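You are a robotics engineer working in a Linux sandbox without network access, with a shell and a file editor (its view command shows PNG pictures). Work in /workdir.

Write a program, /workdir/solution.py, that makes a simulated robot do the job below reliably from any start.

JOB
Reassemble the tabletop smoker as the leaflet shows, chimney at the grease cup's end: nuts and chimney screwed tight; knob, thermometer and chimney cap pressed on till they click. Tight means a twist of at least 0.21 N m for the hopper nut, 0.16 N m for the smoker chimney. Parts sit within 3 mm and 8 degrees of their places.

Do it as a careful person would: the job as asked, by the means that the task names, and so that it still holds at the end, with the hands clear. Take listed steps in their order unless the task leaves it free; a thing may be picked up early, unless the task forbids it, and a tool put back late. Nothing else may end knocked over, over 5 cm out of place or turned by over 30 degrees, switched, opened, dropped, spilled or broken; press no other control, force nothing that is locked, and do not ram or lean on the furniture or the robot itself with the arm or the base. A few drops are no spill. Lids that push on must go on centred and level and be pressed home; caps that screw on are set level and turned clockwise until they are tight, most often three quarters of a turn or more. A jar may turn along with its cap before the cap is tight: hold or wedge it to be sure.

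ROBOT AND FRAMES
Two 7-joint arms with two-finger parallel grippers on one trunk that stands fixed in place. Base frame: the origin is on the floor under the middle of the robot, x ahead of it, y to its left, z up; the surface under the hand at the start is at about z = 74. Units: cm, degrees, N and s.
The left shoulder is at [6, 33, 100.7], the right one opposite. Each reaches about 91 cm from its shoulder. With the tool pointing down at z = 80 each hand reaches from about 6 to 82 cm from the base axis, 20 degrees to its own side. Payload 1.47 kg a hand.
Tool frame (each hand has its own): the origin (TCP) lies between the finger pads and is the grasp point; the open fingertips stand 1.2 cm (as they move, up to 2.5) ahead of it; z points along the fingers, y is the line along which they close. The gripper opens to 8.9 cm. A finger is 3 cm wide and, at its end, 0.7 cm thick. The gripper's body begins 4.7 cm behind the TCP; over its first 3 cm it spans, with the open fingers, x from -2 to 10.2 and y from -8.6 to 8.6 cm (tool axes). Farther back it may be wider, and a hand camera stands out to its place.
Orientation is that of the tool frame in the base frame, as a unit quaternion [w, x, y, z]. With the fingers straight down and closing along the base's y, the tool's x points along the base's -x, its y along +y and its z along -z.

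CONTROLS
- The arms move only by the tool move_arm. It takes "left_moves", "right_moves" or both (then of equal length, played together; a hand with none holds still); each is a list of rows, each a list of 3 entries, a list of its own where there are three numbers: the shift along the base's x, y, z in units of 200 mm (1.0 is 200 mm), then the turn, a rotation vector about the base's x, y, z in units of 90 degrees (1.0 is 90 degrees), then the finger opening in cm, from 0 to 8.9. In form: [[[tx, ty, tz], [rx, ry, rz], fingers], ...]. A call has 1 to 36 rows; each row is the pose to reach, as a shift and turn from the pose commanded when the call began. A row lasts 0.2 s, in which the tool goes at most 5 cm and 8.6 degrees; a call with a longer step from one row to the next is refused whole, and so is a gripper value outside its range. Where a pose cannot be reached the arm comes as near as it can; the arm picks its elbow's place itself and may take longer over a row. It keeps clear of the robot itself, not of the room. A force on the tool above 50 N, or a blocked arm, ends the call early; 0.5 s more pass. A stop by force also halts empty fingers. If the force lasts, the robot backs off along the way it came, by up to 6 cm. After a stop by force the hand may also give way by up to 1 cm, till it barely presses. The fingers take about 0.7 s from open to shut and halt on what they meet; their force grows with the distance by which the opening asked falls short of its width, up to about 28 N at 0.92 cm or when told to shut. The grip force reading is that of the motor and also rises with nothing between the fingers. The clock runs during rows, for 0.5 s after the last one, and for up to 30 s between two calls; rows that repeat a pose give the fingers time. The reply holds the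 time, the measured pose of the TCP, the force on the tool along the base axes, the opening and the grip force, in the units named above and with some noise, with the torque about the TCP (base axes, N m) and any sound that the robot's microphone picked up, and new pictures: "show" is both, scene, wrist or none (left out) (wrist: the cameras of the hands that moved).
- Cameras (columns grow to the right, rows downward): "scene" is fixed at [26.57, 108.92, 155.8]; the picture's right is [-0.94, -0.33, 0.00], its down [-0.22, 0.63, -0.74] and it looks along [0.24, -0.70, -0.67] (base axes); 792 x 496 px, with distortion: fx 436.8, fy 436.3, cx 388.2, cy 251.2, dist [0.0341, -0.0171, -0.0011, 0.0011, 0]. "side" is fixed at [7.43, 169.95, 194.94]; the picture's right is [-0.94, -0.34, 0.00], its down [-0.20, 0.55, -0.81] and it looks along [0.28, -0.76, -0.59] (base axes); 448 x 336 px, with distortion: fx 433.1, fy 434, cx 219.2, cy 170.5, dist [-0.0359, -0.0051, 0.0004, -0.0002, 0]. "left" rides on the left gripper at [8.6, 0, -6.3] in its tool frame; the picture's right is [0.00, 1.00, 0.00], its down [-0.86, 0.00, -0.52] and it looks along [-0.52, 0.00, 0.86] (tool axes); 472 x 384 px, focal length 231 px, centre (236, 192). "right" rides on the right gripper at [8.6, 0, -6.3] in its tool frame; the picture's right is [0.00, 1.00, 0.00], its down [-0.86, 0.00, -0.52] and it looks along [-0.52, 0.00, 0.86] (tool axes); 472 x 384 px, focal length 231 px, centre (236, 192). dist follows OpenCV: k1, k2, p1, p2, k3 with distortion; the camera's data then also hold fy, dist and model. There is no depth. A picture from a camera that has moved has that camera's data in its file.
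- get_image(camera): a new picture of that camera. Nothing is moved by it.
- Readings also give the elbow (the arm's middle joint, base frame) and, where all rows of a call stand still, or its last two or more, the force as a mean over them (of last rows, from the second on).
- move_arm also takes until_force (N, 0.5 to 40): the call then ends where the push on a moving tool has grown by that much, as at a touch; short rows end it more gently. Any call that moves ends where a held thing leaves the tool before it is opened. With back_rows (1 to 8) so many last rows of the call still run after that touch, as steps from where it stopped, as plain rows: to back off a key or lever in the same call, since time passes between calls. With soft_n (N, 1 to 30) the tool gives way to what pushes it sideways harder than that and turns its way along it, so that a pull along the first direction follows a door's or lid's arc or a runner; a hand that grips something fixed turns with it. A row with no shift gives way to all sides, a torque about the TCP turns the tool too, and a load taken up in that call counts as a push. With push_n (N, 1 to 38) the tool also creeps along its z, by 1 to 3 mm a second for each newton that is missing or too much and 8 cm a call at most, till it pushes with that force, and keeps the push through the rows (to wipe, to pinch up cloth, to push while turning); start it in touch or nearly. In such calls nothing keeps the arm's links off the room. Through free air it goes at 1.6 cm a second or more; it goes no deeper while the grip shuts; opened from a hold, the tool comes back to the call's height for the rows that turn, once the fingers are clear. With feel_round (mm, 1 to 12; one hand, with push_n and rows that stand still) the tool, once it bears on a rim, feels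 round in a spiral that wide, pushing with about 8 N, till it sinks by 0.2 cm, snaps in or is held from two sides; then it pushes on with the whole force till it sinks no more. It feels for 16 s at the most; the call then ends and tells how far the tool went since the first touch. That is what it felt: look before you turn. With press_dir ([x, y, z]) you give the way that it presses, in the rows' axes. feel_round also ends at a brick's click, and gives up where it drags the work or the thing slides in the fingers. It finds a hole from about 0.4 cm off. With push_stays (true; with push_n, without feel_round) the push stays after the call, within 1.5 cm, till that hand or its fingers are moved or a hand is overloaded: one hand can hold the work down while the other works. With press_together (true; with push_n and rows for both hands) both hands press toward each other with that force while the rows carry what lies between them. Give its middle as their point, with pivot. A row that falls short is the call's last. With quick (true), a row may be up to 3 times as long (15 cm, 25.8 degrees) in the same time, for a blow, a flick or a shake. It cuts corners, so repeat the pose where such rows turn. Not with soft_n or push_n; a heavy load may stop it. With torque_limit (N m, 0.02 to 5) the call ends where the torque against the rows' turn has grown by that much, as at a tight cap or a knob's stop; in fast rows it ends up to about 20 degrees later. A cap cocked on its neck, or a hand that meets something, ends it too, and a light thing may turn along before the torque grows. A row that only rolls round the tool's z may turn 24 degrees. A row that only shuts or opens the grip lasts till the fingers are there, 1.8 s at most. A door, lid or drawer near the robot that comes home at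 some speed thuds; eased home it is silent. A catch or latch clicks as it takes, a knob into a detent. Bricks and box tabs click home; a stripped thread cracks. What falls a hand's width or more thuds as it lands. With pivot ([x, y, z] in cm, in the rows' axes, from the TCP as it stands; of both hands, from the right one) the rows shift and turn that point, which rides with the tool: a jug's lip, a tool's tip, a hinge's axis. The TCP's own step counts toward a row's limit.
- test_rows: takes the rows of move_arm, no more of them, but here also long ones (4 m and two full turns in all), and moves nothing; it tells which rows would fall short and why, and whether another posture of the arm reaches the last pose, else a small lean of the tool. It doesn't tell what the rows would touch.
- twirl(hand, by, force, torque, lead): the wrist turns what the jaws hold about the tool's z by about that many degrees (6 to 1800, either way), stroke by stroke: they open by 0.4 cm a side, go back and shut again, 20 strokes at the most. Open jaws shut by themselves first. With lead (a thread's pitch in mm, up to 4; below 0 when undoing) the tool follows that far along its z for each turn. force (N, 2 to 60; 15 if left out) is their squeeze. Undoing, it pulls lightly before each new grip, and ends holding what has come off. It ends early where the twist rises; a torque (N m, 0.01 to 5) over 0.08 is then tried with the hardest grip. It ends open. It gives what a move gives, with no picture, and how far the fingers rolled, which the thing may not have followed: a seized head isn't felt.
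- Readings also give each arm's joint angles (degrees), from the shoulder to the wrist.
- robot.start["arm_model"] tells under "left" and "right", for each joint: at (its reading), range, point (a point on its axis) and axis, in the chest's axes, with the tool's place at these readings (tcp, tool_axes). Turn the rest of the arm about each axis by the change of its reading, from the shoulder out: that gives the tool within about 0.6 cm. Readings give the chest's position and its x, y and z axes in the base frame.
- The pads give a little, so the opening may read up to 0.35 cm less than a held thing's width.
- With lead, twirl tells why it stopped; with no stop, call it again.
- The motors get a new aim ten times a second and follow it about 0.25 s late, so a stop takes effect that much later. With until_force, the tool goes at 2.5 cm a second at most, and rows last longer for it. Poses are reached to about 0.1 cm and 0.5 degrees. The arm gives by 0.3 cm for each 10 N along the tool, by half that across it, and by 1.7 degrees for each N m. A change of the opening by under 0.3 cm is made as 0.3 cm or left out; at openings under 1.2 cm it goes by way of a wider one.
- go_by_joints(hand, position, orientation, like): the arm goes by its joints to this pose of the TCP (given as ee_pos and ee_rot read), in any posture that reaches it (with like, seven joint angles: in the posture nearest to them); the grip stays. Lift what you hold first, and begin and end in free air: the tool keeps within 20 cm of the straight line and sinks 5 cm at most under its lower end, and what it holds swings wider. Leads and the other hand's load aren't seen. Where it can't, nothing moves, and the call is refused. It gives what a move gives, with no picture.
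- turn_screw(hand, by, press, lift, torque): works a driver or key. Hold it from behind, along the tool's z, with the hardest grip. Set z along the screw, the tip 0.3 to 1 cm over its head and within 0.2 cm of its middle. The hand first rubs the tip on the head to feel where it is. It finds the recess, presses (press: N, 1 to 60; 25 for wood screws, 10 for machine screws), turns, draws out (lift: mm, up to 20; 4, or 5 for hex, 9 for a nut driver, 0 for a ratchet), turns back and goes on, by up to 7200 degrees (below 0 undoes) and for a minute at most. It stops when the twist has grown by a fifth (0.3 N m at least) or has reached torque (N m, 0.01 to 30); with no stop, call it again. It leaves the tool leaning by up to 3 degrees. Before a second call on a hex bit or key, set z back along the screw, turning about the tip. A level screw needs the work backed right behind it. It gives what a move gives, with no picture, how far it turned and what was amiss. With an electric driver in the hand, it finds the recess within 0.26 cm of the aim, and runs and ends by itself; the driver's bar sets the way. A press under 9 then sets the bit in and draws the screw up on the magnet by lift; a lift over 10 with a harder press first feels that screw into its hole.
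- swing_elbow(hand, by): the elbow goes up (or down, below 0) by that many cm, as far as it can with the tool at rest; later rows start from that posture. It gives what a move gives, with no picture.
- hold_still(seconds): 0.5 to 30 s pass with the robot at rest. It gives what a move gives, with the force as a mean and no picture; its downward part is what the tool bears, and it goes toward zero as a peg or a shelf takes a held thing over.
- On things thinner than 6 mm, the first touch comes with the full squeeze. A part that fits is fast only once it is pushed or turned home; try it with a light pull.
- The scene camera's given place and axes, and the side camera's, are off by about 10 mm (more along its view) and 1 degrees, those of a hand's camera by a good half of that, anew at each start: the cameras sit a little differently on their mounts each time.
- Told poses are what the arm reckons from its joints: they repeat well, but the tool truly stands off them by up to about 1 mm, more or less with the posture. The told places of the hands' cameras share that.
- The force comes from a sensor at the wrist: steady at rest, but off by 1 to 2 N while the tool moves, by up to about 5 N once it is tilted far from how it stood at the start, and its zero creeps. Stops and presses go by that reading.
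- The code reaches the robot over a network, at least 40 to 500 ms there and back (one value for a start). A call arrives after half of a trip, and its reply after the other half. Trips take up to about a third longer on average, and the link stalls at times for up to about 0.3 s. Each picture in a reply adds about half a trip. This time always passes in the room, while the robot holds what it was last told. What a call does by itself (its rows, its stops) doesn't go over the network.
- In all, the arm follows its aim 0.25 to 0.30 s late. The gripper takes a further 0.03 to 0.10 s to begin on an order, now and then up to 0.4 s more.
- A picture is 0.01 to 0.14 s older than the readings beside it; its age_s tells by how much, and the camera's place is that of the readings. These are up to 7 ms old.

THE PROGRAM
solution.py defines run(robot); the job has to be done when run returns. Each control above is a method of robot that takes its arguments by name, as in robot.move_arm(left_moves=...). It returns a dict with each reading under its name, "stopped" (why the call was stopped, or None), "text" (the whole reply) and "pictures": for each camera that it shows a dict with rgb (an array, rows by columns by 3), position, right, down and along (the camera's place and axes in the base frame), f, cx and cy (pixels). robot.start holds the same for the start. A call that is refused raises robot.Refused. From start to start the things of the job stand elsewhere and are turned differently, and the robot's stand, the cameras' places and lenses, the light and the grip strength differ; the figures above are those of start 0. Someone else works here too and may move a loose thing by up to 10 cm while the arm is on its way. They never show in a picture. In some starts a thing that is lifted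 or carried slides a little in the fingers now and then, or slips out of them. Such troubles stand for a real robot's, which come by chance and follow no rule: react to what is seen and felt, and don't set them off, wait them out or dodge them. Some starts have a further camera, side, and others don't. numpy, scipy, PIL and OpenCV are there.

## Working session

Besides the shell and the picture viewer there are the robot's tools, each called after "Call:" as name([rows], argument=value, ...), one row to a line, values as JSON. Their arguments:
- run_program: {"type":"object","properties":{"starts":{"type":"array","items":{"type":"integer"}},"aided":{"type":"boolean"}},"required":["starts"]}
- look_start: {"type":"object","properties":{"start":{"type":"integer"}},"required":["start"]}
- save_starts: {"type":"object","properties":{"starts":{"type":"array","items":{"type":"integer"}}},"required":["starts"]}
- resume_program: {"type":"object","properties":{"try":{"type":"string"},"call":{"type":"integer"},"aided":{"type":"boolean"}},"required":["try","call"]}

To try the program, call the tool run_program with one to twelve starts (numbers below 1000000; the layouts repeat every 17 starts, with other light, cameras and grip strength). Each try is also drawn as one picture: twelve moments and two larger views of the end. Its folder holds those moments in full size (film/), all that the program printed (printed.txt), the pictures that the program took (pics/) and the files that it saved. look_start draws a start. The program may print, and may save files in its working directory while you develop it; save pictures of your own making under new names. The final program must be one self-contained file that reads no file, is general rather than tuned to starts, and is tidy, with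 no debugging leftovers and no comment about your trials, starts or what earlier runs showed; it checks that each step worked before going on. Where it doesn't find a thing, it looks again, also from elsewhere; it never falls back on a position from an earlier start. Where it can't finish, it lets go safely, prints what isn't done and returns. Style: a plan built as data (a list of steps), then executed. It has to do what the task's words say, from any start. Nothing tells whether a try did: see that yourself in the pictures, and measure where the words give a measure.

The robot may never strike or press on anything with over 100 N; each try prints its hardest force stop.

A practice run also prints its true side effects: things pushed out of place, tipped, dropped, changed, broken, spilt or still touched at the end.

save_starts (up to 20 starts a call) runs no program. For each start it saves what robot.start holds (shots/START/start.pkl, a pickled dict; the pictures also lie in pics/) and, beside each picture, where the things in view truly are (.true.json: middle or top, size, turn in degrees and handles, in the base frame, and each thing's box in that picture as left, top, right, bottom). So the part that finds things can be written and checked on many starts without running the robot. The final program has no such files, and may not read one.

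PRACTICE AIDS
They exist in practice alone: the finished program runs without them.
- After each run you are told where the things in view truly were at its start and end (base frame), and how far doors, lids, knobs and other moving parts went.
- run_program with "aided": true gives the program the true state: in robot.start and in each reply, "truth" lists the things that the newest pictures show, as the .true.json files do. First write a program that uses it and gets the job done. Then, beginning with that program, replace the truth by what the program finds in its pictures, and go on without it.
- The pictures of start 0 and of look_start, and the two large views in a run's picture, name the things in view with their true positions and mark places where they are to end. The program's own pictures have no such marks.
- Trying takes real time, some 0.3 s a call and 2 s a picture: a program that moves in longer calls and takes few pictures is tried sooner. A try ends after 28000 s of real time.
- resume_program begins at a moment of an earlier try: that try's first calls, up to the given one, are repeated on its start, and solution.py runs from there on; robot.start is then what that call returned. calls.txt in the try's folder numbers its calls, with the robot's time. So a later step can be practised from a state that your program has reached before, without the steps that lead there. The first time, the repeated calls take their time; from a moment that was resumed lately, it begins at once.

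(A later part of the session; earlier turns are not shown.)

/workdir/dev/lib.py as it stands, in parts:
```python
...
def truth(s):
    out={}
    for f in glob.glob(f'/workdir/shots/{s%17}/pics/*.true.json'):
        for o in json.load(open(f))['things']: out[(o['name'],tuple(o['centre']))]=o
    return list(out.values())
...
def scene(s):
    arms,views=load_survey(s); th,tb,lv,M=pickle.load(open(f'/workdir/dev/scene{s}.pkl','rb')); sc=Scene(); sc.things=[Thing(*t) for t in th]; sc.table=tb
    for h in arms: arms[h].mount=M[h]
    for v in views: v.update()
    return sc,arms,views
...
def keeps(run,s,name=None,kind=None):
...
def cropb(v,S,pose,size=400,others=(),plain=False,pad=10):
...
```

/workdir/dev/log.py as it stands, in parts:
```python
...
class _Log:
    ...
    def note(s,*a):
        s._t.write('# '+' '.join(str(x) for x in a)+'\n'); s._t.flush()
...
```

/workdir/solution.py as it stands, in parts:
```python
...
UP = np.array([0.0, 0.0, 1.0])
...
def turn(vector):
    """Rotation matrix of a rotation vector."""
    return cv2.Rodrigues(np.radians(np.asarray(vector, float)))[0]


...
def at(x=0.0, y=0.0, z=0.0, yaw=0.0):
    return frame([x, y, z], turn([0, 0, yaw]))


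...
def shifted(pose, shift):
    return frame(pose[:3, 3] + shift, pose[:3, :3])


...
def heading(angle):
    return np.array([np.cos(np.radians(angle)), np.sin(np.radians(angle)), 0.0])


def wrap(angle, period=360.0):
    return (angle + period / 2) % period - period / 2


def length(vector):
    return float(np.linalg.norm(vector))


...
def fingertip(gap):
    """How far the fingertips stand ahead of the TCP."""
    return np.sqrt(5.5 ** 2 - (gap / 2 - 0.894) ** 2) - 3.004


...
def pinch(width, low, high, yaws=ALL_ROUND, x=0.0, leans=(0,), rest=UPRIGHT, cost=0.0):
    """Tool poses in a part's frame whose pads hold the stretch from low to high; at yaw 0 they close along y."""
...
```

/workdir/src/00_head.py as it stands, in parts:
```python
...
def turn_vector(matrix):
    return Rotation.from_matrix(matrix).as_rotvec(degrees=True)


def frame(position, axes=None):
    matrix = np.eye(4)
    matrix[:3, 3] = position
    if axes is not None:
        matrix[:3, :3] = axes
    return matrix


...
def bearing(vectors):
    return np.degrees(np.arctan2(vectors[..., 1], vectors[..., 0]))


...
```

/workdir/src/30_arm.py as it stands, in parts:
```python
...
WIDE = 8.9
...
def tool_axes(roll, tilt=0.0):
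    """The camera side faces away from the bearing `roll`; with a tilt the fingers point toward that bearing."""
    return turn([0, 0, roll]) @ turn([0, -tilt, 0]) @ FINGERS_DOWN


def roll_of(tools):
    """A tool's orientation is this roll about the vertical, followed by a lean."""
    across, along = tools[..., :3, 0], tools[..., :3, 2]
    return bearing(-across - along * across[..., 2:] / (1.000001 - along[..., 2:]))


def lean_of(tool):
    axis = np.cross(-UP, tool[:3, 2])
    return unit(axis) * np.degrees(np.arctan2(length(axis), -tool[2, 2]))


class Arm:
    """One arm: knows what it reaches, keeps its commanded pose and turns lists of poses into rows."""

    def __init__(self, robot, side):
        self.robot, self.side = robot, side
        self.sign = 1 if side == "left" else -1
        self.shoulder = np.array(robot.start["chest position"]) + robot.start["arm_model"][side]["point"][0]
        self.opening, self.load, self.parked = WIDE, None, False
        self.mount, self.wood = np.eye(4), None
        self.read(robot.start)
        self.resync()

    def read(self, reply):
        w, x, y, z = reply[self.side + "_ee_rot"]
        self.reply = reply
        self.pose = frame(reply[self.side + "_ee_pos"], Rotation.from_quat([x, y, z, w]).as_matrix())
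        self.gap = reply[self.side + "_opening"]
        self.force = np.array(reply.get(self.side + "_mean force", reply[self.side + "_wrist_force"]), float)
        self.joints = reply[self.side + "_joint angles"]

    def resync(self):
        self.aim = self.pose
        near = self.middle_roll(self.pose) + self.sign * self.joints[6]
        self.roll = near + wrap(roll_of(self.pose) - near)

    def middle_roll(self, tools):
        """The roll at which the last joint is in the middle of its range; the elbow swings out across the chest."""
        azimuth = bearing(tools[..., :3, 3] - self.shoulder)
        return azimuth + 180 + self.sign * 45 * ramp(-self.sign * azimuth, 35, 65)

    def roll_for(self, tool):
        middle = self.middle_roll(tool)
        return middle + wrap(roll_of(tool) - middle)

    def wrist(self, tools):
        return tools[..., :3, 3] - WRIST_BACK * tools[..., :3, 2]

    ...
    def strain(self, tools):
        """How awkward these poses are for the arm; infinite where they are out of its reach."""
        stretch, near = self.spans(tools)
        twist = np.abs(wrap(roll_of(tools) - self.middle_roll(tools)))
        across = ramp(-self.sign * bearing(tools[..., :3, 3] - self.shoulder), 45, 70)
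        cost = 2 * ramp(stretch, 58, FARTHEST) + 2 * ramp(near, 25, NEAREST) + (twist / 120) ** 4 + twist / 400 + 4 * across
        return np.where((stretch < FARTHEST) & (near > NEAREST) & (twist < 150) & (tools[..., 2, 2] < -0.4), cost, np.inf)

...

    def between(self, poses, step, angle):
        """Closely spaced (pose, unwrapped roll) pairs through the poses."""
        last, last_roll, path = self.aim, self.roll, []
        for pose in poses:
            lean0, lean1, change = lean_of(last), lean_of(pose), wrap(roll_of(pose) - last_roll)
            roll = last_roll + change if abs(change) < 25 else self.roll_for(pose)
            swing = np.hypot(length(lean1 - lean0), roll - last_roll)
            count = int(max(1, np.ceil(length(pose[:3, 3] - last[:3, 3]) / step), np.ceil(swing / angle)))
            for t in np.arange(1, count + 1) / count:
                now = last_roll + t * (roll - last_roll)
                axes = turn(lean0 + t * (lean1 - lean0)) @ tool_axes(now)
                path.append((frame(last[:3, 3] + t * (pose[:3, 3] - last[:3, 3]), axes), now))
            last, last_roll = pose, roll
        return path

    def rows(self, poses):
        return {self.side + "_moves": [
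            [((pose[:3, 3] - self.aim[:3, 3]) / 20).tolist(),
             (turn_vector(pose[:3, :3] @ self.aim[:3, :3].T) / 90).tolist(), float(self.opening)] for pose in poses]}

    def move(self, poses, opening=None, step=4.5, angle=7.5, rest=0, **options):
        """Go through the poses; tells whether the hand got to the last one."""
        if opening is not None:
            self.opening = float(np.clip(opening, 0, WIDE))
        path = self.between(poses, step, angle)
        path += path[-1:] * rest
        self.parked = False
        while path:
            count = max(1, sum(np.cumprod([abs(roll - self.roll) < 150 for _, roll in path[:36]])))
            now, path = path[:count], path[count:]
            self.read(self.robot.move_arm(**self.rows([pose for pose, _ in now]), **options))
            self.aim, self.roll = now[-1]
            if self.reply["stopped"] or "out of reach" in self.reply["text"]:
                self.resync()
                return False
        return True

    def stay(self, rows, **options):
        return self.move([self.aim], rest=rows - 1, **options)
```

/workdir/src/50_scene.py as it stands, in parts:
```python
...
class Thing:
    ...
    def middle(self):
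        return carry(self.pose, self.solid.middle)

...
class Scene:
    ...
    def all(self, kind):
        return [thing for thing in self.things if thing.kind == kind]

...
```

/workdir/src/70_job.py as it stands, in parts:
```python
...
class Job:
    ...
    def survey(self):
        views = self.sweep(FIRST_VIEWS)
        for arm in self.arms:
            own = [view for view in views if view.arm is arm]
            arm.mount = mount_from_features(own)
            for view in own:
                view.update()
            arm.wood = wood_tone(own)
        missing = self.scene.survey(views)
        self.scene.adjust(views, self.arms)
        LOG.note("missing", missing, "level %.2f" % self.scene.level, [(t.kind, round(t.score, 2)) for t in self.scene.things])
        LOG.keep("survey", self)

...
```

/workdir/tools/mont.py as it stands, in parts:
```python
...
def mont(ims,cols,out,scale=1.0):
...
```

View /workdir/v/a.png

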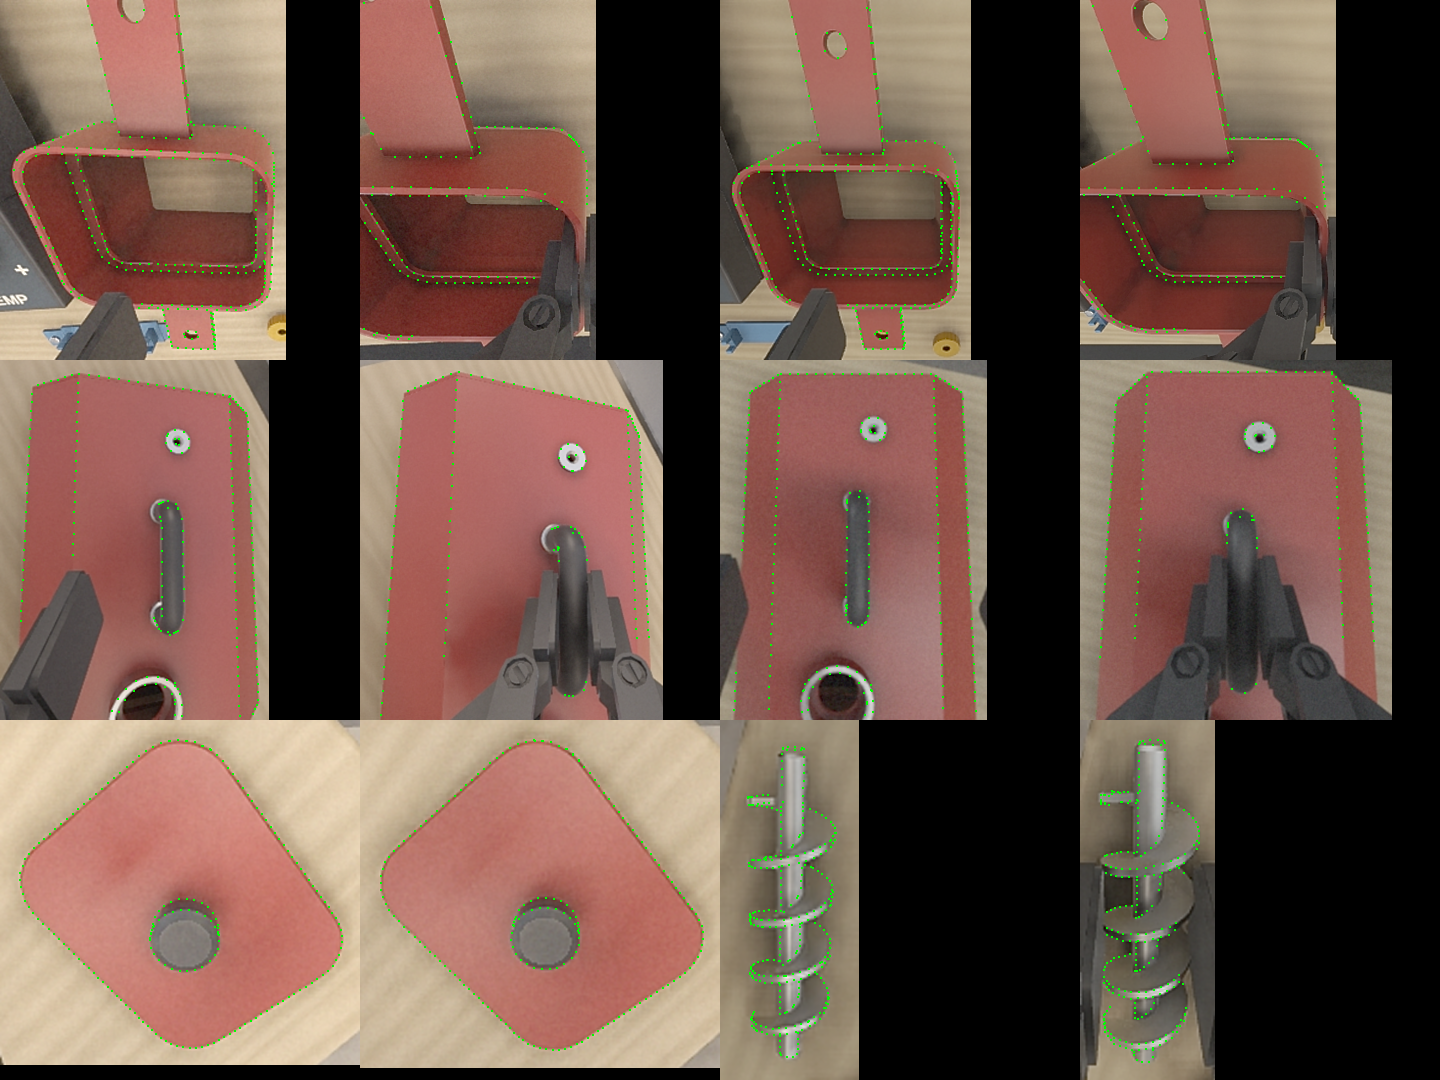

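```bash
cd /workdir; cat > dev/t.py <<'E'
from dev.lib import *
np.set_printoptions(suppress=True,linewidth=200)
for s in (0,1,4,5,9,10):
    K=keeps('012',s,'survey')[0]
    print(s,'level %.2f'%K.scene.level,[(h,a.mount[:3,3].round(2).tolist(),turn_vector(a.mount[:3,:3]).round(2).tolist()) for h,a in K.arms.items()])
    print('   ',' '.join('%s%s'%(KIND[o['name']],min([(t.middle[:2]-o['centre'][:2]).round(1).tolist() for t in K.scene.all(KIND[o['name']])]+[[99,99]],key=length)) for o in truth(s)).replace(', ',','))
E
python -m dev.t; grep "# take" runs/012_start1/log.txt | head -20 | cut -c1-150
```

```text
0 level 73.94 [('left', [-0.16, -0.7, 0.05], [-0.52, -0.45, 0.92]), ('right', [0.19, 0.21, 0.78], [-1.14, 0.61, -0.72])]
    auger[99,99] motor[-0.0,-0.1] fan[0.0,-0.0] hopper[0.0,-0.1] guard[0.0,-0.1] cover[-0.0,-0.1] pot[0.0,0.0] plate[0.0,-0.1] baffle[-0.0,-0.0] pan[0.0,-0.1] grate[-0.1,-0.1] grate[-0.1,0.0] cup[0.1,-0.1] hood[0.0,-0.1] knob[-0.0,-0.0] nut[0.0,-0.1]
1 level 73.97 [('left', [-0.69, -0.07, 0.49], [-0.14, 0.06, -0.53]), ('right', [0.3, 0.37, -1.09], [0.0, -0.02, -0.02])]
    auger[0.0,0.0] motor[0.1,-0.1] fan[1.6,0.5] hopper[0.0,0.0] guard[0.0,-0.0] cover[-0.0,-0.0] pot[-0.0,-0.0] plate[-0.0,0.0] baffle[-0.0,-0.0] pan[0.0,0.0] grate[-0.0,-0.0] grate[-0.1,-0.0] cup[-0.0,0.0] hood[0.0,0.0] knob[0.1,-0.1] nut[0.1,-0.1]
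4 level 74.05 [('left', [0.39, -0.33, -0.3], [-0.61, -0.32, -0.3]), ('right', [-0.48, 0.46, -0.08], [0.94, -0.1, -0.34])]
    auger[0.1,0.1] motor[0.2,0.1] fan[0.1,0.0] hopper[0.1,0.1] guard[0.1,0.1] cover[0.1,-0.0] pot[0.1,0.1] plate[0.1,0.1] baffle[0.1,0.1] pan[0.1,0.1] grate[0.1,0.1] grate[0.1,0.0] cup[0.0,0.0] hood[0.0,-0.0] knob[0.1,0.0] nut[0.1,0.1]
5 level 73.95 [('left', [-0.16, 0.17, 1.27], [-0.17, -0.11, -0.55]), ('right', [0.59, 0.21, 0.7], [-0.42, 0.08, -0.13])]
    auger[-0.2,-0.3] motor[0.0,-0.0] fan[-0.1,0.2] hopper[0.0,0.1] guard[0.1,0.0] cover[0.1,0.1] pot[-0.0,0.1] plate[0.1,-0.0] baffle[-0.0,0.1] pan[0.1,-0.0] grate[0.1,0.1] grate[0.1,0.0] cup[0.0,-0.1] hood[0.0,0.1] knob[0.1,0.1] nut[0.1,0.0]
9 level 73.97 [('left', [0.45, 0.26, -0.59], [-0.19, 0.16, 0.25]), ('right', [0.07, 0.33, -1.82], [0.13, -0.21, -0.42])]
    auger[-0.0,1.6] motor[0.0,-0.1] fan[-0.0,0.0] hopper[0.0,0.1] guard[-0.0,0.1] cover[-0.0,-0.0] pot[0.0,-0.0] plate[0.0,-0.1] baffle[-0.0,-0.0] pan[-0.1,-0.0] grate[-0.0,0.0] grate[-0.1,0.1] cup[-0.1,0.1] hood[-0.0,-0.0] knob[0.0,-0.0] nut[0.0,0.0]
10 level 74.04 [('left', [-0.19, -0.13, -0.48], [-0.4, 0.17, 0.04]), ('right', [-0.37, 0.29, 0.79], [-0.06, -0.27, -0.14])]
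    auger[0.1,-0.1] motor[0.0,-0.1] fan[-0.2,-0.1] hopper[-0.0,0.0] guard[-0.0,-0.0] cover[-0.0,-0.1] pot[0.0,-0.0] plate[-0.1,-0.0] baffle[-0.1,-0.0] pan[-0.1,0.0] grate[-0.1,-0.1] grate[-0.0,-0.0] cup[-0.0,0.0] hood[-0.1,-0.0] knob[-0.0,-0.0] nut[-0.1,-0.1]
# take knob right tilt 0 cost 0.0 edges 0.66 colour 0.77 moved [-0.02 -0.02 -0.08] 0.1
# take fan right tilt 0 cost 1.0 edges 0.37 colour 0.82 moved [-0.34 -0.06 -0.06] 5.0
# take motor right tilt 0 cost 2.3 edges 0.56 colour 0.80 moved [-0.02  0.03 -0.17] -0.3
# take motor right tilt 0 cost 2.4 edges 0.55 colour 0.78 moved [ 0.    0.04 -0.19] -0.0
# take motor right tilt 0 cost 2.4 edges 0.56 colour 0.79 moved [-0.02  0.03 -0.16] -0.1
# take motor right tilt 0 cost 2.5 edges 0.55 colour 0.79 moved [-0.01  0.02 -0.19] -0.1
# take motor right tilt 0 cost 2.5 edges 0.34 colour 0.58 moved [-0.    0.03 -0.06] -0.1
# take motor left tilt 10 cost 1.9 edges 0.49 colour 0.79 moved [ 0.01  0.06 -0.06] -0.1
# take auger left tilt 10 cost 3.3 edges 0.49 colour 0.76 moved [0.03 0.04 0.26] -0.3
# take hopper right tilt 0 cost 0.1 edges 0.57 colour 0.97 moved [-0.01 -0.03 -0.2 ] 0.3
# take hopper right tilt 0 cost 0.1 edges 0.57 colour 0.97 moved [ 0.   -0.03 -0.18] -0.0
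# take hopper right tilt 0 cost 0.1 edges 0.58 colour 0.96 moved [ 0.   -0.01 -0.2 ] 0.1
# take hopper right tilt 0 cost 0.1 edges 0.59 colour 0.97 moved [-0.02  0.01 -0.2 ] 0.1
# take hopper right tilt 0 cost 0.1 edges 0.60 colour 0.97 moved [-0.01 -0.02 -0.22] 0.0
# take hopper right tilt 0 cost 0.1 edges 0.61 colour 0.97 moved [-0.02 -0.01 -0.22] 0.1
# take nut right tilt 0 cost 0.7 edges 0.63 colour 0.85 moved [ 0.    0.03 -0.1 ] 1.6
# take nut right tilt 0 cost 0.7 edges 0.67 colour 0.87 moved [ 0.03  0.01 -0.07] 1.3
# take nut right tilt 0 cost 0.2 edges 0.68 colour 0.87 moved [ 0.03  0.01 -0.05] -1.1
# take guard right tilt 0 cost 0.3 edges 0.70 colour 0.89 moved [ 0.03 -0.03 -0.03] -0.2
# take cover right tilt 0 cost 0.1 edges 0.78 colour 0.93 moved [ 0.08  0.05 -0.12] -0.0
```

```bash
cd /workdir; grep -n "^#" runs/012_start1/log.txt | sed -n '14,26p;44,52p' | cut -c1-170; grep -A14 -m1 "# take motor" runs/012_start1/log.txt | grep -v "^#" | sed -E 's/\| (wrist_torque|joint angles|stops so far)[^|]*//g' | cut -c1-330 | head -5
```

```text
86:# in hand fan edges 0.28 [-0.35  0.01 -0.32] [-0.7 -2.4  0.6]
87:# in hand fan edges 0.41 [ 0.3 -0.   0.2] [-0.5  3.1 -0.3]
88:# host smoker edges 0.61 [ 0.03 -0.03 -0.02] yaw 0.04
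91:# SEAT fan short 1.25 [0.  0.5 0.3] stopped in row 7 (right hand): the force on the tool changed by as much as was asked; the commanded pose now lies on the row's line
93:# FEEL fan short 1.27 [-0.27 -0.36]
101:# CHECK fan edges 0.53 [-0.03 -0.45  0.24] [ 1.1 -2.8 -0.6]
107:# take motor right tilt 0 cost 2.3 edges 0.56 colour 0.80 moved [-0.02  0.03 -0.17] -0.3
112:# gap 4.60 of 4.03 force [ 0.43 -0.52 -0.28]
113:# in hand motor edges 0.38 [-0.43  0.02 -0.52] [0.4 2.2 0.1]
123:# relocate motor [(0.4969654070846714, array([ 0.28661594, -0.21499644,  0.85007733]))]
129:# take motor right tilt 0 cost 2.4 edges 0.55 colour 0.78 moved [ 0.    0.04 -0.19] -0.0
134:# gap 4.60 of 4.03 force [0.21 0.52 0.12]
135:# in hand motor edges 0.37 [-0.44  0.01 -0.46] [ 0.4  1.7 -0. ]
230:# in hand motor edges 0.52 [-0.11 -0.01  0.12] [-0.7 -1.  -0.3]
231:# host smoker edges 0.53 [0.05 0.09 0.02] yaw -0.02
234:# SEAT motor short 0.04 [ 0.2 -0.8 -2. ] stopped in row 15 (left hand): the force on the tool changed by as much as was asked; the commanded pose now lies on the row'
242:# CHECK motor edges 0.56 [ 0.12  0.11 -0.01] [ 1.2 -1.2 -0.1]
247:# take auger left tilt 10 cost 3.3 edges 0.49 colour 0.76 moved [0.03 0.04 0.26] -0.3
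252:# gap 2.50 of 2.50 force [-0.36 -0.79 -0.05]
253:# in hand auger edges 0.41 [-0.11 -0.   -0.01] [-0.  -0.6 -0.1]
259:# in hand auger edges 0.46 [-0.06  0.   -0.07] [-0.1  0.1 -0.6]
260:# in hand auger edges 0.41 [-0.03 -0.03 -0.09] [ 0.4  0.2 -0.5]
88 [257] move_arm {'right_moves': 4} time_s: 185.3 | ee_pos: [38.07, 5.7, 81.18] | wrist_force: [-0.2, 0.3, -0.3] | mean force: [-0.12, 0.35, -0.67] | opening: 5.69 | gripper_force: 0.2 
89 [260] move_arm {'right_moves': 9, 'until_force': 6} time_s: 187.9 | ee_pos: [38.05, 5.71, 77.7] | wrist_force: [-0.1, -0.1, -0.3] | opening: 5.69 | gripper_force: 0.0 
90 [261] move_arm {'right_moves': 1} time_s: 189.1 | ee_pos: [38.06, 5.69, 77.68] | wrist_force: [0.5, -0.5, -0.2] | mean force: [0.17, -0.29, -0.16] | opening: 4.6 | gripper_force: 27.7 
91 [264] move_arm {'right_moves': 2, 'show': 'wrist'} time_s: 190.3 | ee_pos: [38.06, 5.69, 77.68] | wrist_force: [0.5, -0.6, -0.3] | mean force: [0.43, -0.52, -0.28] | opening: 4.6 | gripper_force: 27.7 
92 [265] move_arm {'right_moves': 3} time_s: 192.0 | ee_pos: [38.06, 5.69, 77.68] | wrist_force: [0.1, 0.0, -0.2] | mean force: [0.02, -0.1, -0.37] | opening: 5.5 | gripper_force: 0.2 
```

```bash
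cd /workdir; cat > dev/t.py <<'E'
from dev.lib import *
np.set_printoptions(suppress=True,linewidth=200)
for K in keeps('012',1,'survey,take,grip')[:9]: print(K.name,K.thing and K.thing.kind,[(t.kind,t.pose[:3,3].round(2).tolist()) for t in K.scene.things if t.kind in('motor','hopper')], [v.tool[:3,3].round(2).tolist() for v in K.views])
K=keeps('012',1,'take','motor')[0]
ims=[cropb(v,K.thing.solid,K.thing.pose,300) for v in K.views]
K=keeps('012',1,'grip','motor')[0]; ims+=[cropb(v,K.thing.solid,K.thing.pose,300,pad=30) for v in K.views]
K=keeps('012',1,'take','fan')[0]
ims+=[cropb(v,K.thing.solid,K.thing.pose,300,pad=30) for v in K.views]
mont(ims,5,'v/a.png')
E
python -m dev.t
```

```text
survey None [('hopper', [51.12, -27.49, 73.97]), ('motor', [38.38, 5.32, 73.97])] []
take knob [('hopper', [51.12, -27.49, 73.97]), ('motor', [38.38, 5.32, 73.97])] [[25.85, -49.61, 85.79], [30.45, -53.47, 82.77]]
grip knob [('hopper', [51.12, -27.49, 73.97]), ('motor', [38.38, 5.32, 73.97])] [[30.43, -53.5, 76.72]]
take fan [('hopper', [51.12, -27.49, 73.97]), ('motor', [38.38, 5.32, 73.97])] [[24.3, -14.65, 88.6], [30.03, -13.09, 85.59]]
grip fan [('hopper', [51.12, -27.49, 73.97]), ('motor', [38.38, 5.32, 73.97])] [[29.71, -13.17, 79.55]]
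take motor [('hopper', [51.12, -27.49, 73.97]), ('motor', [38.38, 5.32, 73.97])] [[43.44, 2.95, 89.38], [38.09, 5.62, 83.9]]
grip motor [('hopper', [51.12, -27.49, 73.97]), ('motor', [38.37, 5.35, 73.8])] [[38.06, 5.69, 77.68]]
take motor [('hopper', [51.12, -27.49, 73.97]), ('motor', [38.39, 5.52, 74.0])] [[43.48, 3.21, 89.52], [38.12, 5.87, 83.87]]
grip motor [('hopper', [51.12, -27.49, 73.97]), ('motor', [38.4, 5.56, 73.81])] [[38.1, 5.9, 77.74]]
```

View /workdir/v/a.png

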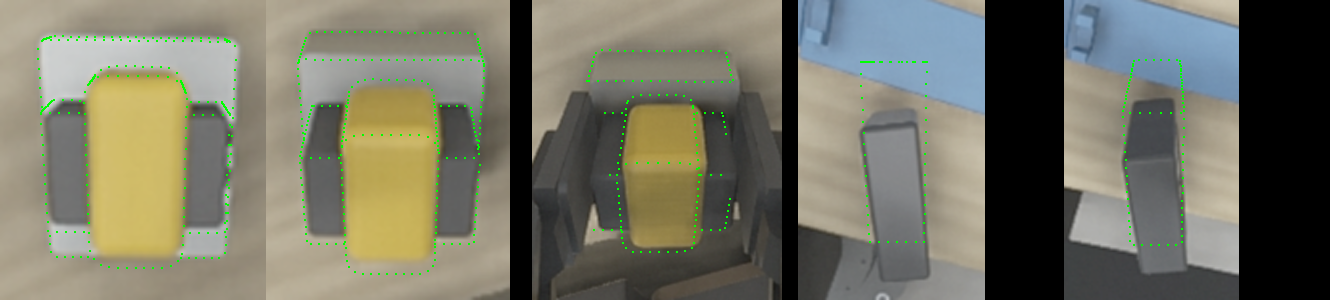

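```bash
cd /workdir; cat > dev/t.py <<'E'
from dev.lib import *
import matplotlib; matplotlib.use('Agg')
import matplotlib.pyplot as plt
f,ax=plt.subplots(4,2,figsize=(15,9))
for i,s in enumerate((4,5,9,10)):
    L=[(n,k,d) for n,k,d in read(f'/workdir/runs/012_start{s}') if n!='keep' and isinstance(d,dict)]
    for j,h in enumerate(('left','right')):
        J=np.array([d[h+'_joint angles'] for n,k,d in L]); P=np.array([d[h+'_ee_pos'] for n,k,d in L]); E=np.array([d[h+'_elbow'] for n,k,d in L])
        az=bearing(P-[6,33*(1-2*j),0])
        a=ax[i,j]; a.plot(J[:,0],label='j1'); a.plot(J[:,2],label='j3'); a.plot(az,label='az'); a.plot(J[:,1],label='j2',lw=.7); a.plot((E[:,2]-100)*3,label='elb',lw=.7); a.grid(); a.set_title(f'{s} {h}',fontsize=8)
ax[0,0].legend(fontsize=7); plt.tight_layout(); plt.savefig('v/a.png',dpi=95)
print({h:[(np.round(p,1).tolist()) for p in L[0][2]['arm_model'][h]['range']] for h in ('left',)}); print({k:np.round(v,2).tolist() for k,v in L[0][2]['arm_model']['right'].items()})
E
python -m dev.t
```

```text
Traceback (most recent call last):
  File "/workdir/dev/t.py", line 2, in <module>
    import matplotlib; matplotlib.use('Agg')
    ^^^^^^^^^^^^^^^^^
ModuleNotFoundError: No module named 'matplotlib'
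```

View /workdir/v/a.png

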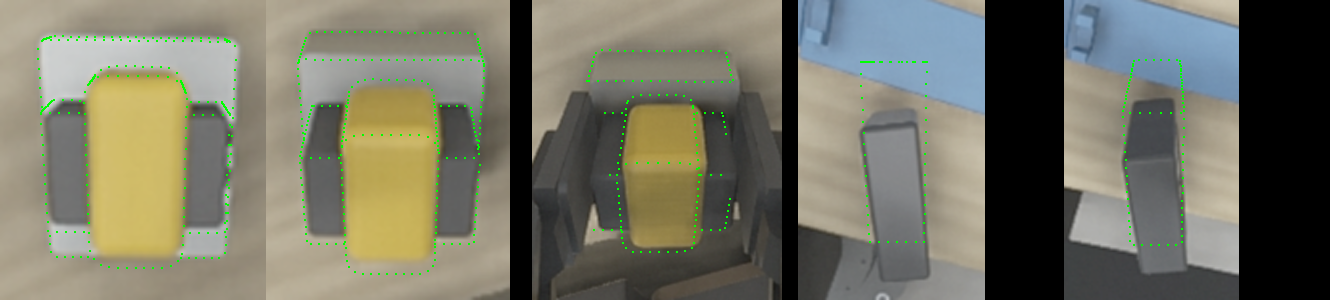

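```bash
cd /workdir; cat > dev/plot.py <<'E'
from dev.lib import *
import sys
ims=[]
for s in sys.argv[2:]:
    L=[(n,k,d) for n,k,d in read(f'/workdir/runs/{sys.argv[1]}_start{s}') if n!='keep' and isinstance(d,dict)]
    for j,h in enumerate(('left','right')):
        J=np.array([d[h+'_joint angles'] for n,k,d in L]); P=np.array([d[h+'_ee_pos'] for n,k,d in L]); E=np.array([d[h+'_elbow'] for n,k,d in L])
        az=bearing(P-[6,33*(1-2*j),0]); im=np.full((240,640,3),255,np.uint8)
        for g in (-90,0,90): cv2.line(im,(0,int(120-g*.65)),(640,int(120-g*.65)),(200,200,200))
        for y,c in ((J[:,0],(0,0,255)),(J[:,2],(0,160,0)),(az,(255,0,0)),(J[:,1],(0,0,0)),((E[:,2]-100)*3,(200,0,200))):
            cv2.polylines(im,[np.c_[np.linspace(0,639,len(y)),120-y*.65].astype(np.int32)],False,c)
        cv2.putText(im,f'{s} {h} n={len(L)} red j1, green j3, blue az, black j2, pink elbow',(2,12),0,.4,(0,0,0)); ims.append(im)
mont(ims,2,'v/a.png')
if '4' in sys.argv: print({k:np.round(v,2).tolist() for k,v in L[0][2]['arm_model']['right'].items()})
E
python -m dev.plot 012 4 5 9 10
```

```text
Traceback (most recent call last):
  File "/workdir/dev/plot.py", line 14, in <module>
    if '4' in sys.argv: print({k:np.round(v,2).tolist() for k,v in L[0][2]['arm_model']['right'].items()})
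                                 ~~~~~~~~^^^^^
numpy._core._exceptions._UFuncOutputCastingError: Cannot cast ufunc 'multiply' output from dtype('float64') to dtype('bool') with casting rule 'same_kind'
```

View /workdir/v/a.png

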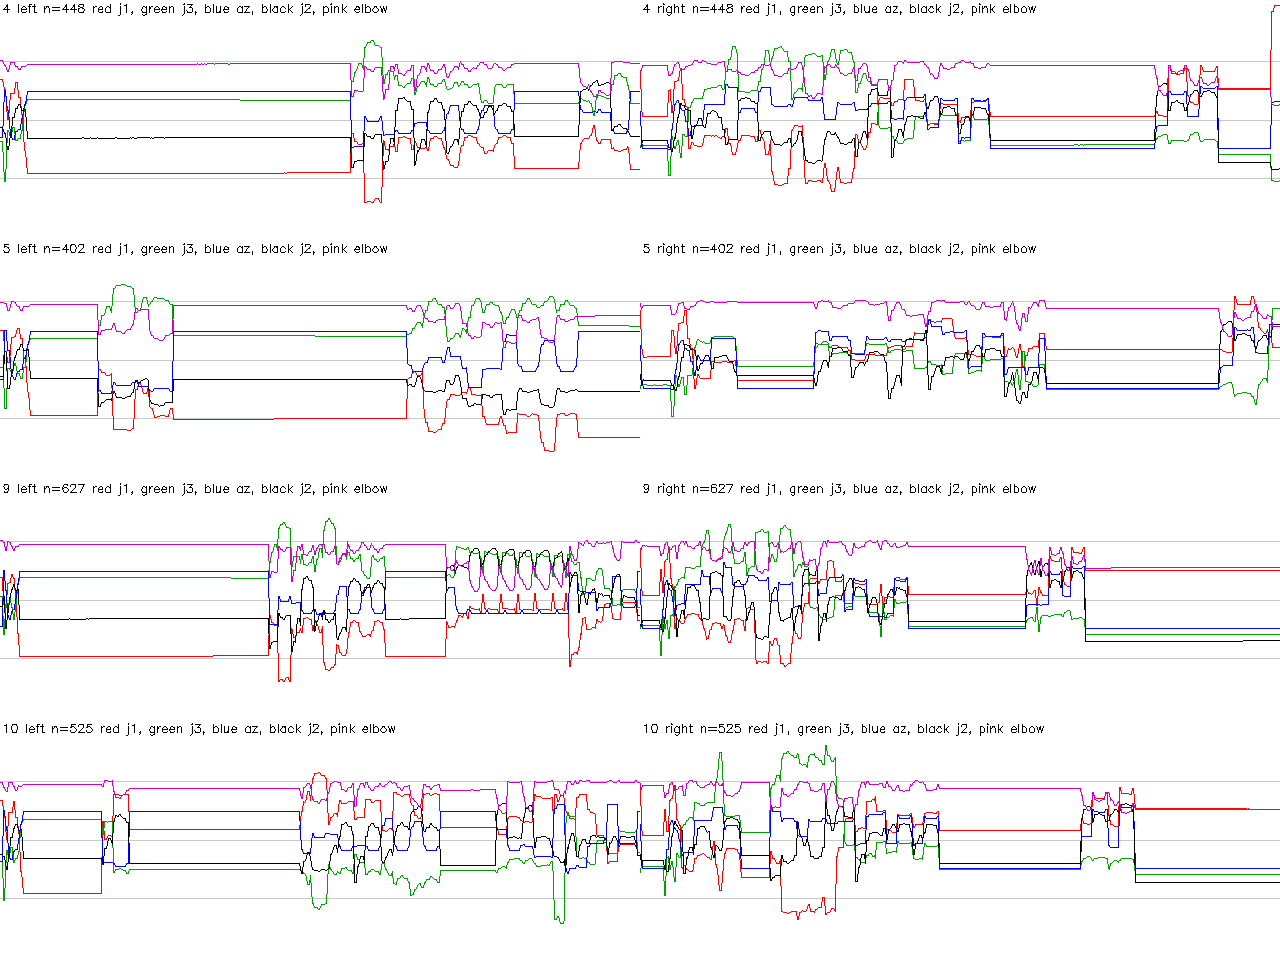

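```bash
cd /workdir; python - <<'E'
from dev.lib import *
L=read('/workdir/runs/012_start4')
for h in('left','right'):
  for k,v in L[0][2]['arm_model'][h].items(): print(h,k,v if not isinstance(v,list) else np.round(np.array(v,float),2).tolist())
print([k for k in L[0][2]])
E
tail -12 runs/012_start4/log.txt | sed -E 's/\| (wrist_torque|wrist_force|mean force|opening|gripper_force|stops so far)[^|]*//g' | cut -c1-420;  tail -5 runs/012_start5/log.txt | sed -E 's/\| (wrist_torque|wrist_force|mean force|opening|gripper_force|stops so far)[^|]*//g' | cut -c1-420
```

```text
left at [62.32, -12.07, -32.48, 116.96, -6.72, 73.36, -147.65]
left range [[-175.0, 175.0], [-116.0, 118.0], [-175.0, 175.0], [-3.0, 181.0], [-175.0, 175.0], [-95.0, 178.0], [-175.0, 175.0]]
left point [[6.0, 33.0, 0.0], [6.0, 33.0, 0.0], [3.16, 38.42, 28.65], [7.66, 35.9, 29.58], [37.73, 17.92, 27.15], [37.73, 17.92, 27.15], [44.15, 13.85, 17.45]]
left axis [[0.0, 0.0, -1.0], [0.89, 0.46, 0.0], [0.1, -0.19, -0.98], [0.5, 0.86, -0.11], [-0.81, 0.51, 0.29], [0.54, 0.84, -0.0], [-0.0, 0.0, 1.0]]
left slides [0.0, 0.0, 0.0, 0.0, 0.0, 0.0, 0.0]
left tcp [44.15, 13.85, 2.47]
left tool_axes [[-1.0, 0.0, -0.0], [0.0, 1.0, -0.0], [0.0, -0.0, -1.0]]
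right at [75.39, -41.7, -40.7, 119.67, -25.84, 93.92, -139.26]
right range [[-175.0, 175.0], [-116.0, 118.0], [-175.0, 175.0], [-3.0, 181.0], [-175.0, 175.0], [-95.0, 178.0], [-175.0, 175.0]]
right point [[6.0, -33.0, 0.0], [6.0, -33.0, 0.0], [1.08, -51.86, 21.88], [5.15, -49.85, 24.53], [32.86, -30.39, 33.84], [32.86, -30.39, 33.84], [38.62, -25.44, 24.14]]
right axis [[0.0, 0.0, 1.0], [-0.97, 0.25, 0.0], [-0.17, -0.64, 0.75], [-0.61, 0.66, 0.43], [0.76, 0.65, 0.07], [-0.65, 0.76, -0.0], [0.0, -0.0, -1.0]]
right slides [0.0, 0.0, 0.0, 0.0, 0.0, 0.0, 0.0]
right tcp [38.64, -25.45, 9.16]
right tool_axes [[-1.0, -0.0, -0.0], [-0.0, 1.0, -0.0], [0.0, -0.0, -1.0]]
['stopped', 'text', 'time_s', 'left_ee_pos', 'left_ee_rot', 'left_wrist_force', 'left_wrist_torque', 'left_opening', 'left_gripper_force', 'left_joint angles', 'left_elbow', 'right_ee_pos', 'right_ee_rot', 'right_wrist_force', 'right_wrist_torque', 'right_opening', 'right_gripper_force', 'right_joint angles', 'right_elbow', 'chest position', 'chest axes', 'pictures', 'arm_model']
440 [1443] move_arm {'left_moves': 2, 'show': 'wrist'} time_s: 908.8 | ee_pos: [54.73, 19.95, 105.95] | joint angles: [-41.7, -17.1, 52.8, 118.4, 11.8, 52.7, -83.6]
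# CHECK hood edges 0.73 [ 0.15  0.   -0.68] [-0.1 -0.2 -0. ]
441 [1446] move_arm {'left_moves': 9, 'quick': True} time_s: 911.5 | ee_pos: [31.99, 58.0, 103.94] | joint angles: [-75.9, -26.0, 26.1, 127.1, 11.6, 76.9, -35.1]
442 [1450] move_arm {'right_moves': 15, 'quick': True} time_s: 915.2 | ee_pos: [72.02, 0.4, 94.52] | joint angles: [167.1, -75.6, -92.6, 56.7, -58.4, 71.7, -38.4]
443 [1452] move_arm {'right_moves': 2, 'show': 'wrist'} time_s: 916.1 | ee_pos: [72.02, 0.4, 94.53] | joint angles: [167.1, -75.6, -92.6, 56.7, -58.4, 71.7, -38.3]
444 [1454] move_arm {'right_moves': 6, 'quick': True} time_s: 917.3 | ee_pos: [72.54, 3.65, 94.29] | joint angles: [175.4, -76.3, -94.1, 47.1, -58.5, 72.8, -39.5] | right hand out of reach, approached as far as the arm can: row 2 (row 2: joint 1 at its end (1 is at the shoulder); short by 2.7 cm and 0.0 degrees)
# TROUBLE the right hand was stopped on its way: None
445 [1457] move_arm {'right_moves': 16, 'quick': True} time_s: 918.9 | ee_pos: [72.49, 3.55, 95.13] | joint angles: [175.6, -75.6, -93.9, 46.4, -58.2, 73.6, -39.6] | right hand out of reach, approached as far as the arm can: row 1 (row 1: joint 1 at its end (1 is at the shoulder); short by 1.2 cm and 0.0 degrees)
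# TROUBLE the right hand was stopped on its way: None
# TROUBLE no arm can bring the cap to its place
446 [1458] move_arm {'left_moves': 2, 'quick': True} time_s: 920.0 | ee_pos: [32.01, 57.97, 103.95] | joint angles: [-75.8, -26.0, 26.1, 127.2, 11.6, 76.9, -35.1]
447 [1460] move_arm {'right_moves': 16, 'quick': True} time_s: 920.8 | ee_pos: [72.46, 3.57, 95.97] | joint angles: [176.3, -75.0, -93.7, 45.1, -57.9, 74.6, -39.9] | right hand out of reach, approached as far as the arm can: row 1 (row 1: joint 1 at its end (1 is at the shoulder); short by 0.5 cm and 0.0 degrees)
# TROUBLE no arm can bring the thermometer to its place
# TROUBLE no arm can bring the chimney to its place
# TROUBLE no arm can bring the cap to its place
400 [1447] move_arm {'left_moves': 2, 'quick': True} time_s: 938.9 | ee_pos: [31.97, 58.03, 103.99] | joint angles: [-119.1, -48.3, 52.3, 124.8, 36.1, 89.5, -58.9]
401 [1448] move_arm {'right_moves': 17, 'quick': True} time_s: 939.9 | ee_pos: [45.05, 21.93, 100.32] | joint angles: [19.9, 54.3, 78.9, 74.5, -82.7, 91.0, 91.5] | right hand out of reach, approached as far as the arm can: row 1 (row 1: the arm would meet the other arm; short by 1.3 cm and 0.0 degrees)
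```

```bash
cd /workdir; python - <<'E'
from dev.lib import *
np.set_printoptions(suppress=True,precision=2)
L=[x for x in read('/workdir/runs/012_start10') if x[0]!='keep']
for i in range(163,172):
    n,k,d=L[i]; w,x,y,z=d['right_ee_rot']; P=frame(d['right_ee_pos'],Rotation.from_quat([x,y,z,w]).as_matrix())
    print(i,n,P[:3,3],lean_of(P),roll_of(P).round(1),d['right_opening'],d['right_wrist_force'],d['right_wrist_torque'])
E
grep "# take nut" runs/012_start*/log.txt | cut -c1-70; sed -n '166,171p' runs/012_start10/calls.txt | cut -c1-200
```

```text
163 move_arm [64.05 -0.73 93.93] [ 9.49 -3.94  0.  ] -111.4 2.88 [0.1, 0.0, -0.4] [0.0, 0.0, 0.0]
164 move_arm [64.08 -0.74 93.95] [ 9.49 -3.95  0.  ] -111.5 2.88 [0.0, 0.0, -0.5] [-0.01, -0.01, 0.0]
165 move_arm [64.08 -0.74 93.95] [ 9.49 -3.95  0.  ] -111.5 2.88 [0.0, -0.1, -0.4] [0.0, -0.01, 0.0]
166 move_arm [64.11 -0.74 91.89] [ 9.59 -3.89  0.  ] -111.5 2.88 [0.7, 0.1, 0.6] [0.04, 0.04, 0.0]
167 move_arm [64.15 -0.68 91.67] [10.08 -3.76  0.  ] -108.3 2.81 [10.8, 8.6, 2.2] [0.09, -0.04, 0.02]
168 twirl [64.1  -0.79 91.45] [ 9.73 -3.42  0.  ] 72.1 4.21 [-0.1, 0.1, 0.1] [-0.02, -0.01, 0.0]
169 twirl [64.12 -0.82 91.23] [ 9.71 -3.    0.  ] 72.2 4.21 [-0.4, 0.0, -0.2] [0.01, -0.06, -0.01]
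170 move_arm [64.11 -0.82 91.23] [ 9.71 -3.    0.  ] 72.2 4.99 [-0.3, 0.1, -0.1] [-0.01, -0.06, 0.0]
171 move_arm [64.09 -0.83 93.75] [ 9.71 -3.    0.  ] 72.2 4.99 [-0.2, 0.0, -0.3] [0.01, -0.05, 0.0]
runs/012_start0/log.txt:# take nut right tilt 30 cost 3.1 edges 0.77 c
runs/012_start0/log.txt:# take nut right tilt 0 cost 0.2 edges 0.70 co
runs/012_start1/log.txt:# take nut right tilt 0 cost 0.7 edges 0.63 co
runs/012_start1/log.txt:# take nut right tilt 0 cost 0.7 edges 0.67 co
runs/012_start1/log.txt:# take nut right tilt 0 cost 0.2 edges 0.68 co
runs/012_start10/log.txt:# take nut right tilt 10 cost 1.2 edges 0.66 
runs/012_start10/log.txt:# take nut right tilt 0 cost 0.9 edges 0.62 c
runs/012_start4/log.txt:# take nut right tilt 0 cost 0.7 edges 0.66 co
runs/012_start4/log.txt:# take nut right tilt 0 cost 0.2 edges 0.65 co
runs/012_start5/log.txt:# take nut right tilt 0 cost 1.3 edges 0.65 co
runs/012_start5/log.txt:# take nut right tilt 0 cost 1.3 edges 0.68 co
runs/012_start9/log.txt:# take nut right tilt 0 cost 0.6 edges 0.70 co
runs/012_start9/log.txt:# take nut right tilt 0 cost 0.7 edges 0.63 co
166 380.7 s move_arm
167 398.3 s move_arm
168 441.9 s twirl
169 493.0 s twirl
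170 494.9 s move_arm
171 496.7 s move_arm
```

```bash
cd /workdir; python - <<'E'
import re
s=open('src/30_arm.py').read()
a=s.index('class Arm:')
s=s[:a]+'''class Arm:
    """One arm: knows what it reaches and turns lists of poses into rows."""

    def __init__(self, robot, side):
        self.robot, self.side = robot, side
        self.sign = 1 if side == "left" else -1
        self.shoulder = np.array(robot.start["chest position"]) + robot.start["arm_model"][side]["point"][0]
        self.opening, self.load, self.parked, self.clicked = WIDE, None, False, False
        self.mount, self.wood = np.eye(4), None
        self.read(robot.start)

    def read(self, reply):
        def reading(name):
            return np.array(reply[f"{self.side}_{name}"], float)

        self.reply = reply
        self.pose = frame(reading("ee_pos"), Rotation.from_quat(np.roll(reading("ee_rot"), -1)).as_matrix())
        self.gap, self.joints, self.elbow = float(reading("opening")), reading("joint angles"), reading("elbow")
        self.force = reading("mean force" if f"{self.side}_mean force" in reply else "wrist_force")
        self.torque = reading("wrist_torque")
        self.clicked |= "snap" in reply["text"] or "click" in reply["text"]
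        near = self.middle_roll(self.pose) + self.sign * self.joints[6]
        self.roll = near + wrap(roll_of(self.pose) - near)

'''+s[s.index('    def middle_roll'):s.index('    def between')]+'''    def between(self, poses, step, angle):
        """Closely spaced (pose, unwrapped roll) pairs from the present pose through the given ones."""
        last, last_roll, path = self.pose, self.roll, []
        for pose in poses:
            lean0, lean1, change = lean_of(last), lean_of(pose), wrap(roll_of(pose) - last_roll)
            roll = last_roll + change if abs(change) < 25 else self.roll_for(pose)
            swing = np.hypot(length(lean1 - lean0), roll - last_roll)
            count = int(max(1, np.ceil(length(pose[:3, 3] - last[:3, 3]) / step), np.ceil(swing / angle)))
            for t in np.arange(1, count + 1) / count:
                now = last_roll + t * (roll - last_roll)
                axes = turn(lean0 + t * (lean1 - lean0)) @ tool_axes(now)
                path.append((frame(last[:3, 3] + t * (pose[:3, 3] - last[:3, 3]), axes), now))
            last, last_roll = pose, roll
        return path

    def play(self, poses, **options):
        """One call with a row for each pose; tells whether it ran to its end."""
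        rows = [[((pose[:3, 3] - self.pose[:3, 3]) / 20).tolist(),
                 (turn_vector(pose[:3, :3] @ self.pose[:3, :3].T) / 90).tolist(), float(self.opening)] for pose in poses]
        self.parked = False
        self.read(self.robot.move_arm(**{self.side + "_moves": rows}, **options))
        return not self.reply["stopped"] and "out of reach" not in self.reply["text"]

    def move(self, poses, opening=None, step=4.5, angle=7.5, rest=0, **options):
        """Go through the poses; tells whether the hand got to the last one."""
        if opening is not None:
            self.opening = float(np.clip(opening, 0, WIDE))
        path = self.between(poses, step, angle)
        path += path[-1:] * rest
        while path:
            count = max(1, sum(np.cumprod([abs(roll - self.roll) < 150 for _, roll in path[:36]])))
            now, path = path[:count], path[count:]
            if not self.play([pose for pose, _ in now], **options):
                return False
        return True

    def stay(self, rows, **options):
        return self.move([self.pose], rest=rows - 1, **options)

    def rise(self, height, **options):
        return self.move([shifted(self.pose, height * UP)], **options)

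    def elbow_aside(self):
        """How far the elbow stands beside the upright plane through shoulder and wrist."""
        return abs((self.elbow - self.shoulder) @ heading(bearing(self.wrist(self.pose) - self.shoulder) + 90))
'''
open('src/30_arm.py','w').write(s)
E
cat > dev/x1.py <<'E'

def orbit(pose, axis, angle):
    return at(*axis, yaw=angle) @ at(*-np.array(axis)) @ pose
def tq(arm,axis):
    r=(arm.pose[:3,3]-axis)/100
    return arm.torque[2]+np.cross(r,arm.force)[2]
def strokes(arm,axis,base,lo,hi,n,rate,lim,lead=.125):
    z=0
    for i in range(n):
        a0=wrap(roll_of(arm.pose)-roll_of(base))
        mid=arm.roll-a0
        now=arm.roll-arm.roll_for(base)
        arm.move([shifted(orbit(base,axis,a),z*UP) for a in np.linspace(now,hi,2+int(abs(hi-now)/20))[1:]],3.6,angle=22,quick=True)
        arm.move([shifted(orbit(base,axis,hi),z*UP)],0)
        arm.stay(2)
        LOG.note('gripped',arm.gap,arm.force,arm.torque,arm.pose[:3,3].round(2))
        A=np.arange(hi-rate,lo-.1,-rate)
        ok=arm.move([shifted(orbit(base,axis,a),(z-(hi-a)/360*lead)*UP) for a in A],angle=rate+1,torque_limit=lim)
        z-=(hi-(arm.roll-arm.roll_for(base)))/360*lead
        LOG.note('stroke',i,ok,'roll %.0f'%(arm.roll-arm.roll_for(base)),arm.force,arm.torque,'tq %.2f'%tq(arm,axis),'z %.2f'%arm.pose[2,3],arm.reply['stopped'])
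        if not ok:
            for k in range(12):
                arm.move([orbit(arm.pose,axis,-2.0)],rest=2)
                LOG.note('   creep','roll %.1f'%(arm.roll-arm.roll_for(base)),arm.force,arm.torque,'tq %.2f'%tq(arm,axis),arm.gap)
                if abs(tq(arm,axis))>.45: break
            arm.stay(3,opening=3.6)
            return
        arm.stay(2,opening=3.6)
def run(robot):
    arm=Arm(robot,'right') if 'arm_model' in robot.start else None
    if arm is None:
        robot.start['arm_model']={'right':{'point':[[6,-33,0]]}}; arm=Arm(robot,'right')
    axis=np.array([45.8,-.52,0]); base=frame([45.8,-.52,91.42],tool_axes(arm.middle_roll(arm.pose)))
    strokes(arm,axis,base,-120,120,8,8,.15)
    arm.rise(10,opening=5)
    axis=np.array([64.2,-.52,0]); r=arm.middle_roll(at(64.2,-.5,91))
    g=[t for t in pinch(2.92,.3,1.45,(0,)).tools][4]
    base=at(64.2,-.52,88.8,r)@g
    LOG.note('lean',lean_of(base),arm.strain(base))
    arm.move([shifted(base,8*UP)],4.2); LOG.note('aside',arm.elbow_aside(),arm.joints)
    arm.read(robot.swing_elbow(hand='right',by=20)); LOG.note('aside',arm.elbow_aside(),arm.joints)
    arm.move([shifted(base,3*UP)]); arm.move([base],step=.4,until_force=6)
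    strokes(arm,axis,base,-50,50,14,7,.15)
    arm.rise(12,opening=5)
    top=frame([47.7,-9.3,82.9+fingertip(0)],tool_axes(arm.middle_roll(at(47.7,-9.3,85))+90))
    arm.move([shifted(top,15*UP)],0); arm.move([shifted(top,1*UP)],rest=2,show='wrist')
    for f in (10,20,30,38):
        arm.move([shifted(top,-1.8*UP)],step=.1,until_force=f); LOG.note('press',f,arm.pose[2,3]-top[2,3],arm.force,arm.clicked)
        arm.move([shifted(top,.5*UP)])
    arm.rise(18)
    for az in (0,):
        J=arm.joints.copy(); J[0]=bearing(arm.wrist(arm.pose)-arm.shoulder); J[2]=J[4]=0
        LOG.note(arm.joints,J)
        arm.read(robot.go_by_joints(hand='right',position=arm.reply['right_ee_pos'],orientation=arm.reply['right_ee_rot'],like=J.tolist())); LOG.note(arm.joints)
    arm.move([frame([32,-58,104],tool_axes(160))],8.9,step=7,angle=15,quick=True); LOG.note('aside',arm.elbow_aside(),arm.joints)
    arm.read(robot.swing_elbow(hand='right',by=20)); LOG.note('aside',arm.elbow_aside(),arm.joints)
    J=arm.joints.copy(); J[0]=bearing(arm.wrist(arm.pose)-arm.shoulder); J[2]=J[4]=0
    arm.read(robot.go_by_joints(hand='right',position=arm.reply['right_ee_pos'],orientation=arm.reply['right_ee_rot'],like=J.tolist())); LOG.note(arm.joints)
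E
cat src/[0-6]*.py dev/x1.py dev/log.py > solution.py; python -c "import solution"
```

```text
(no output)
```

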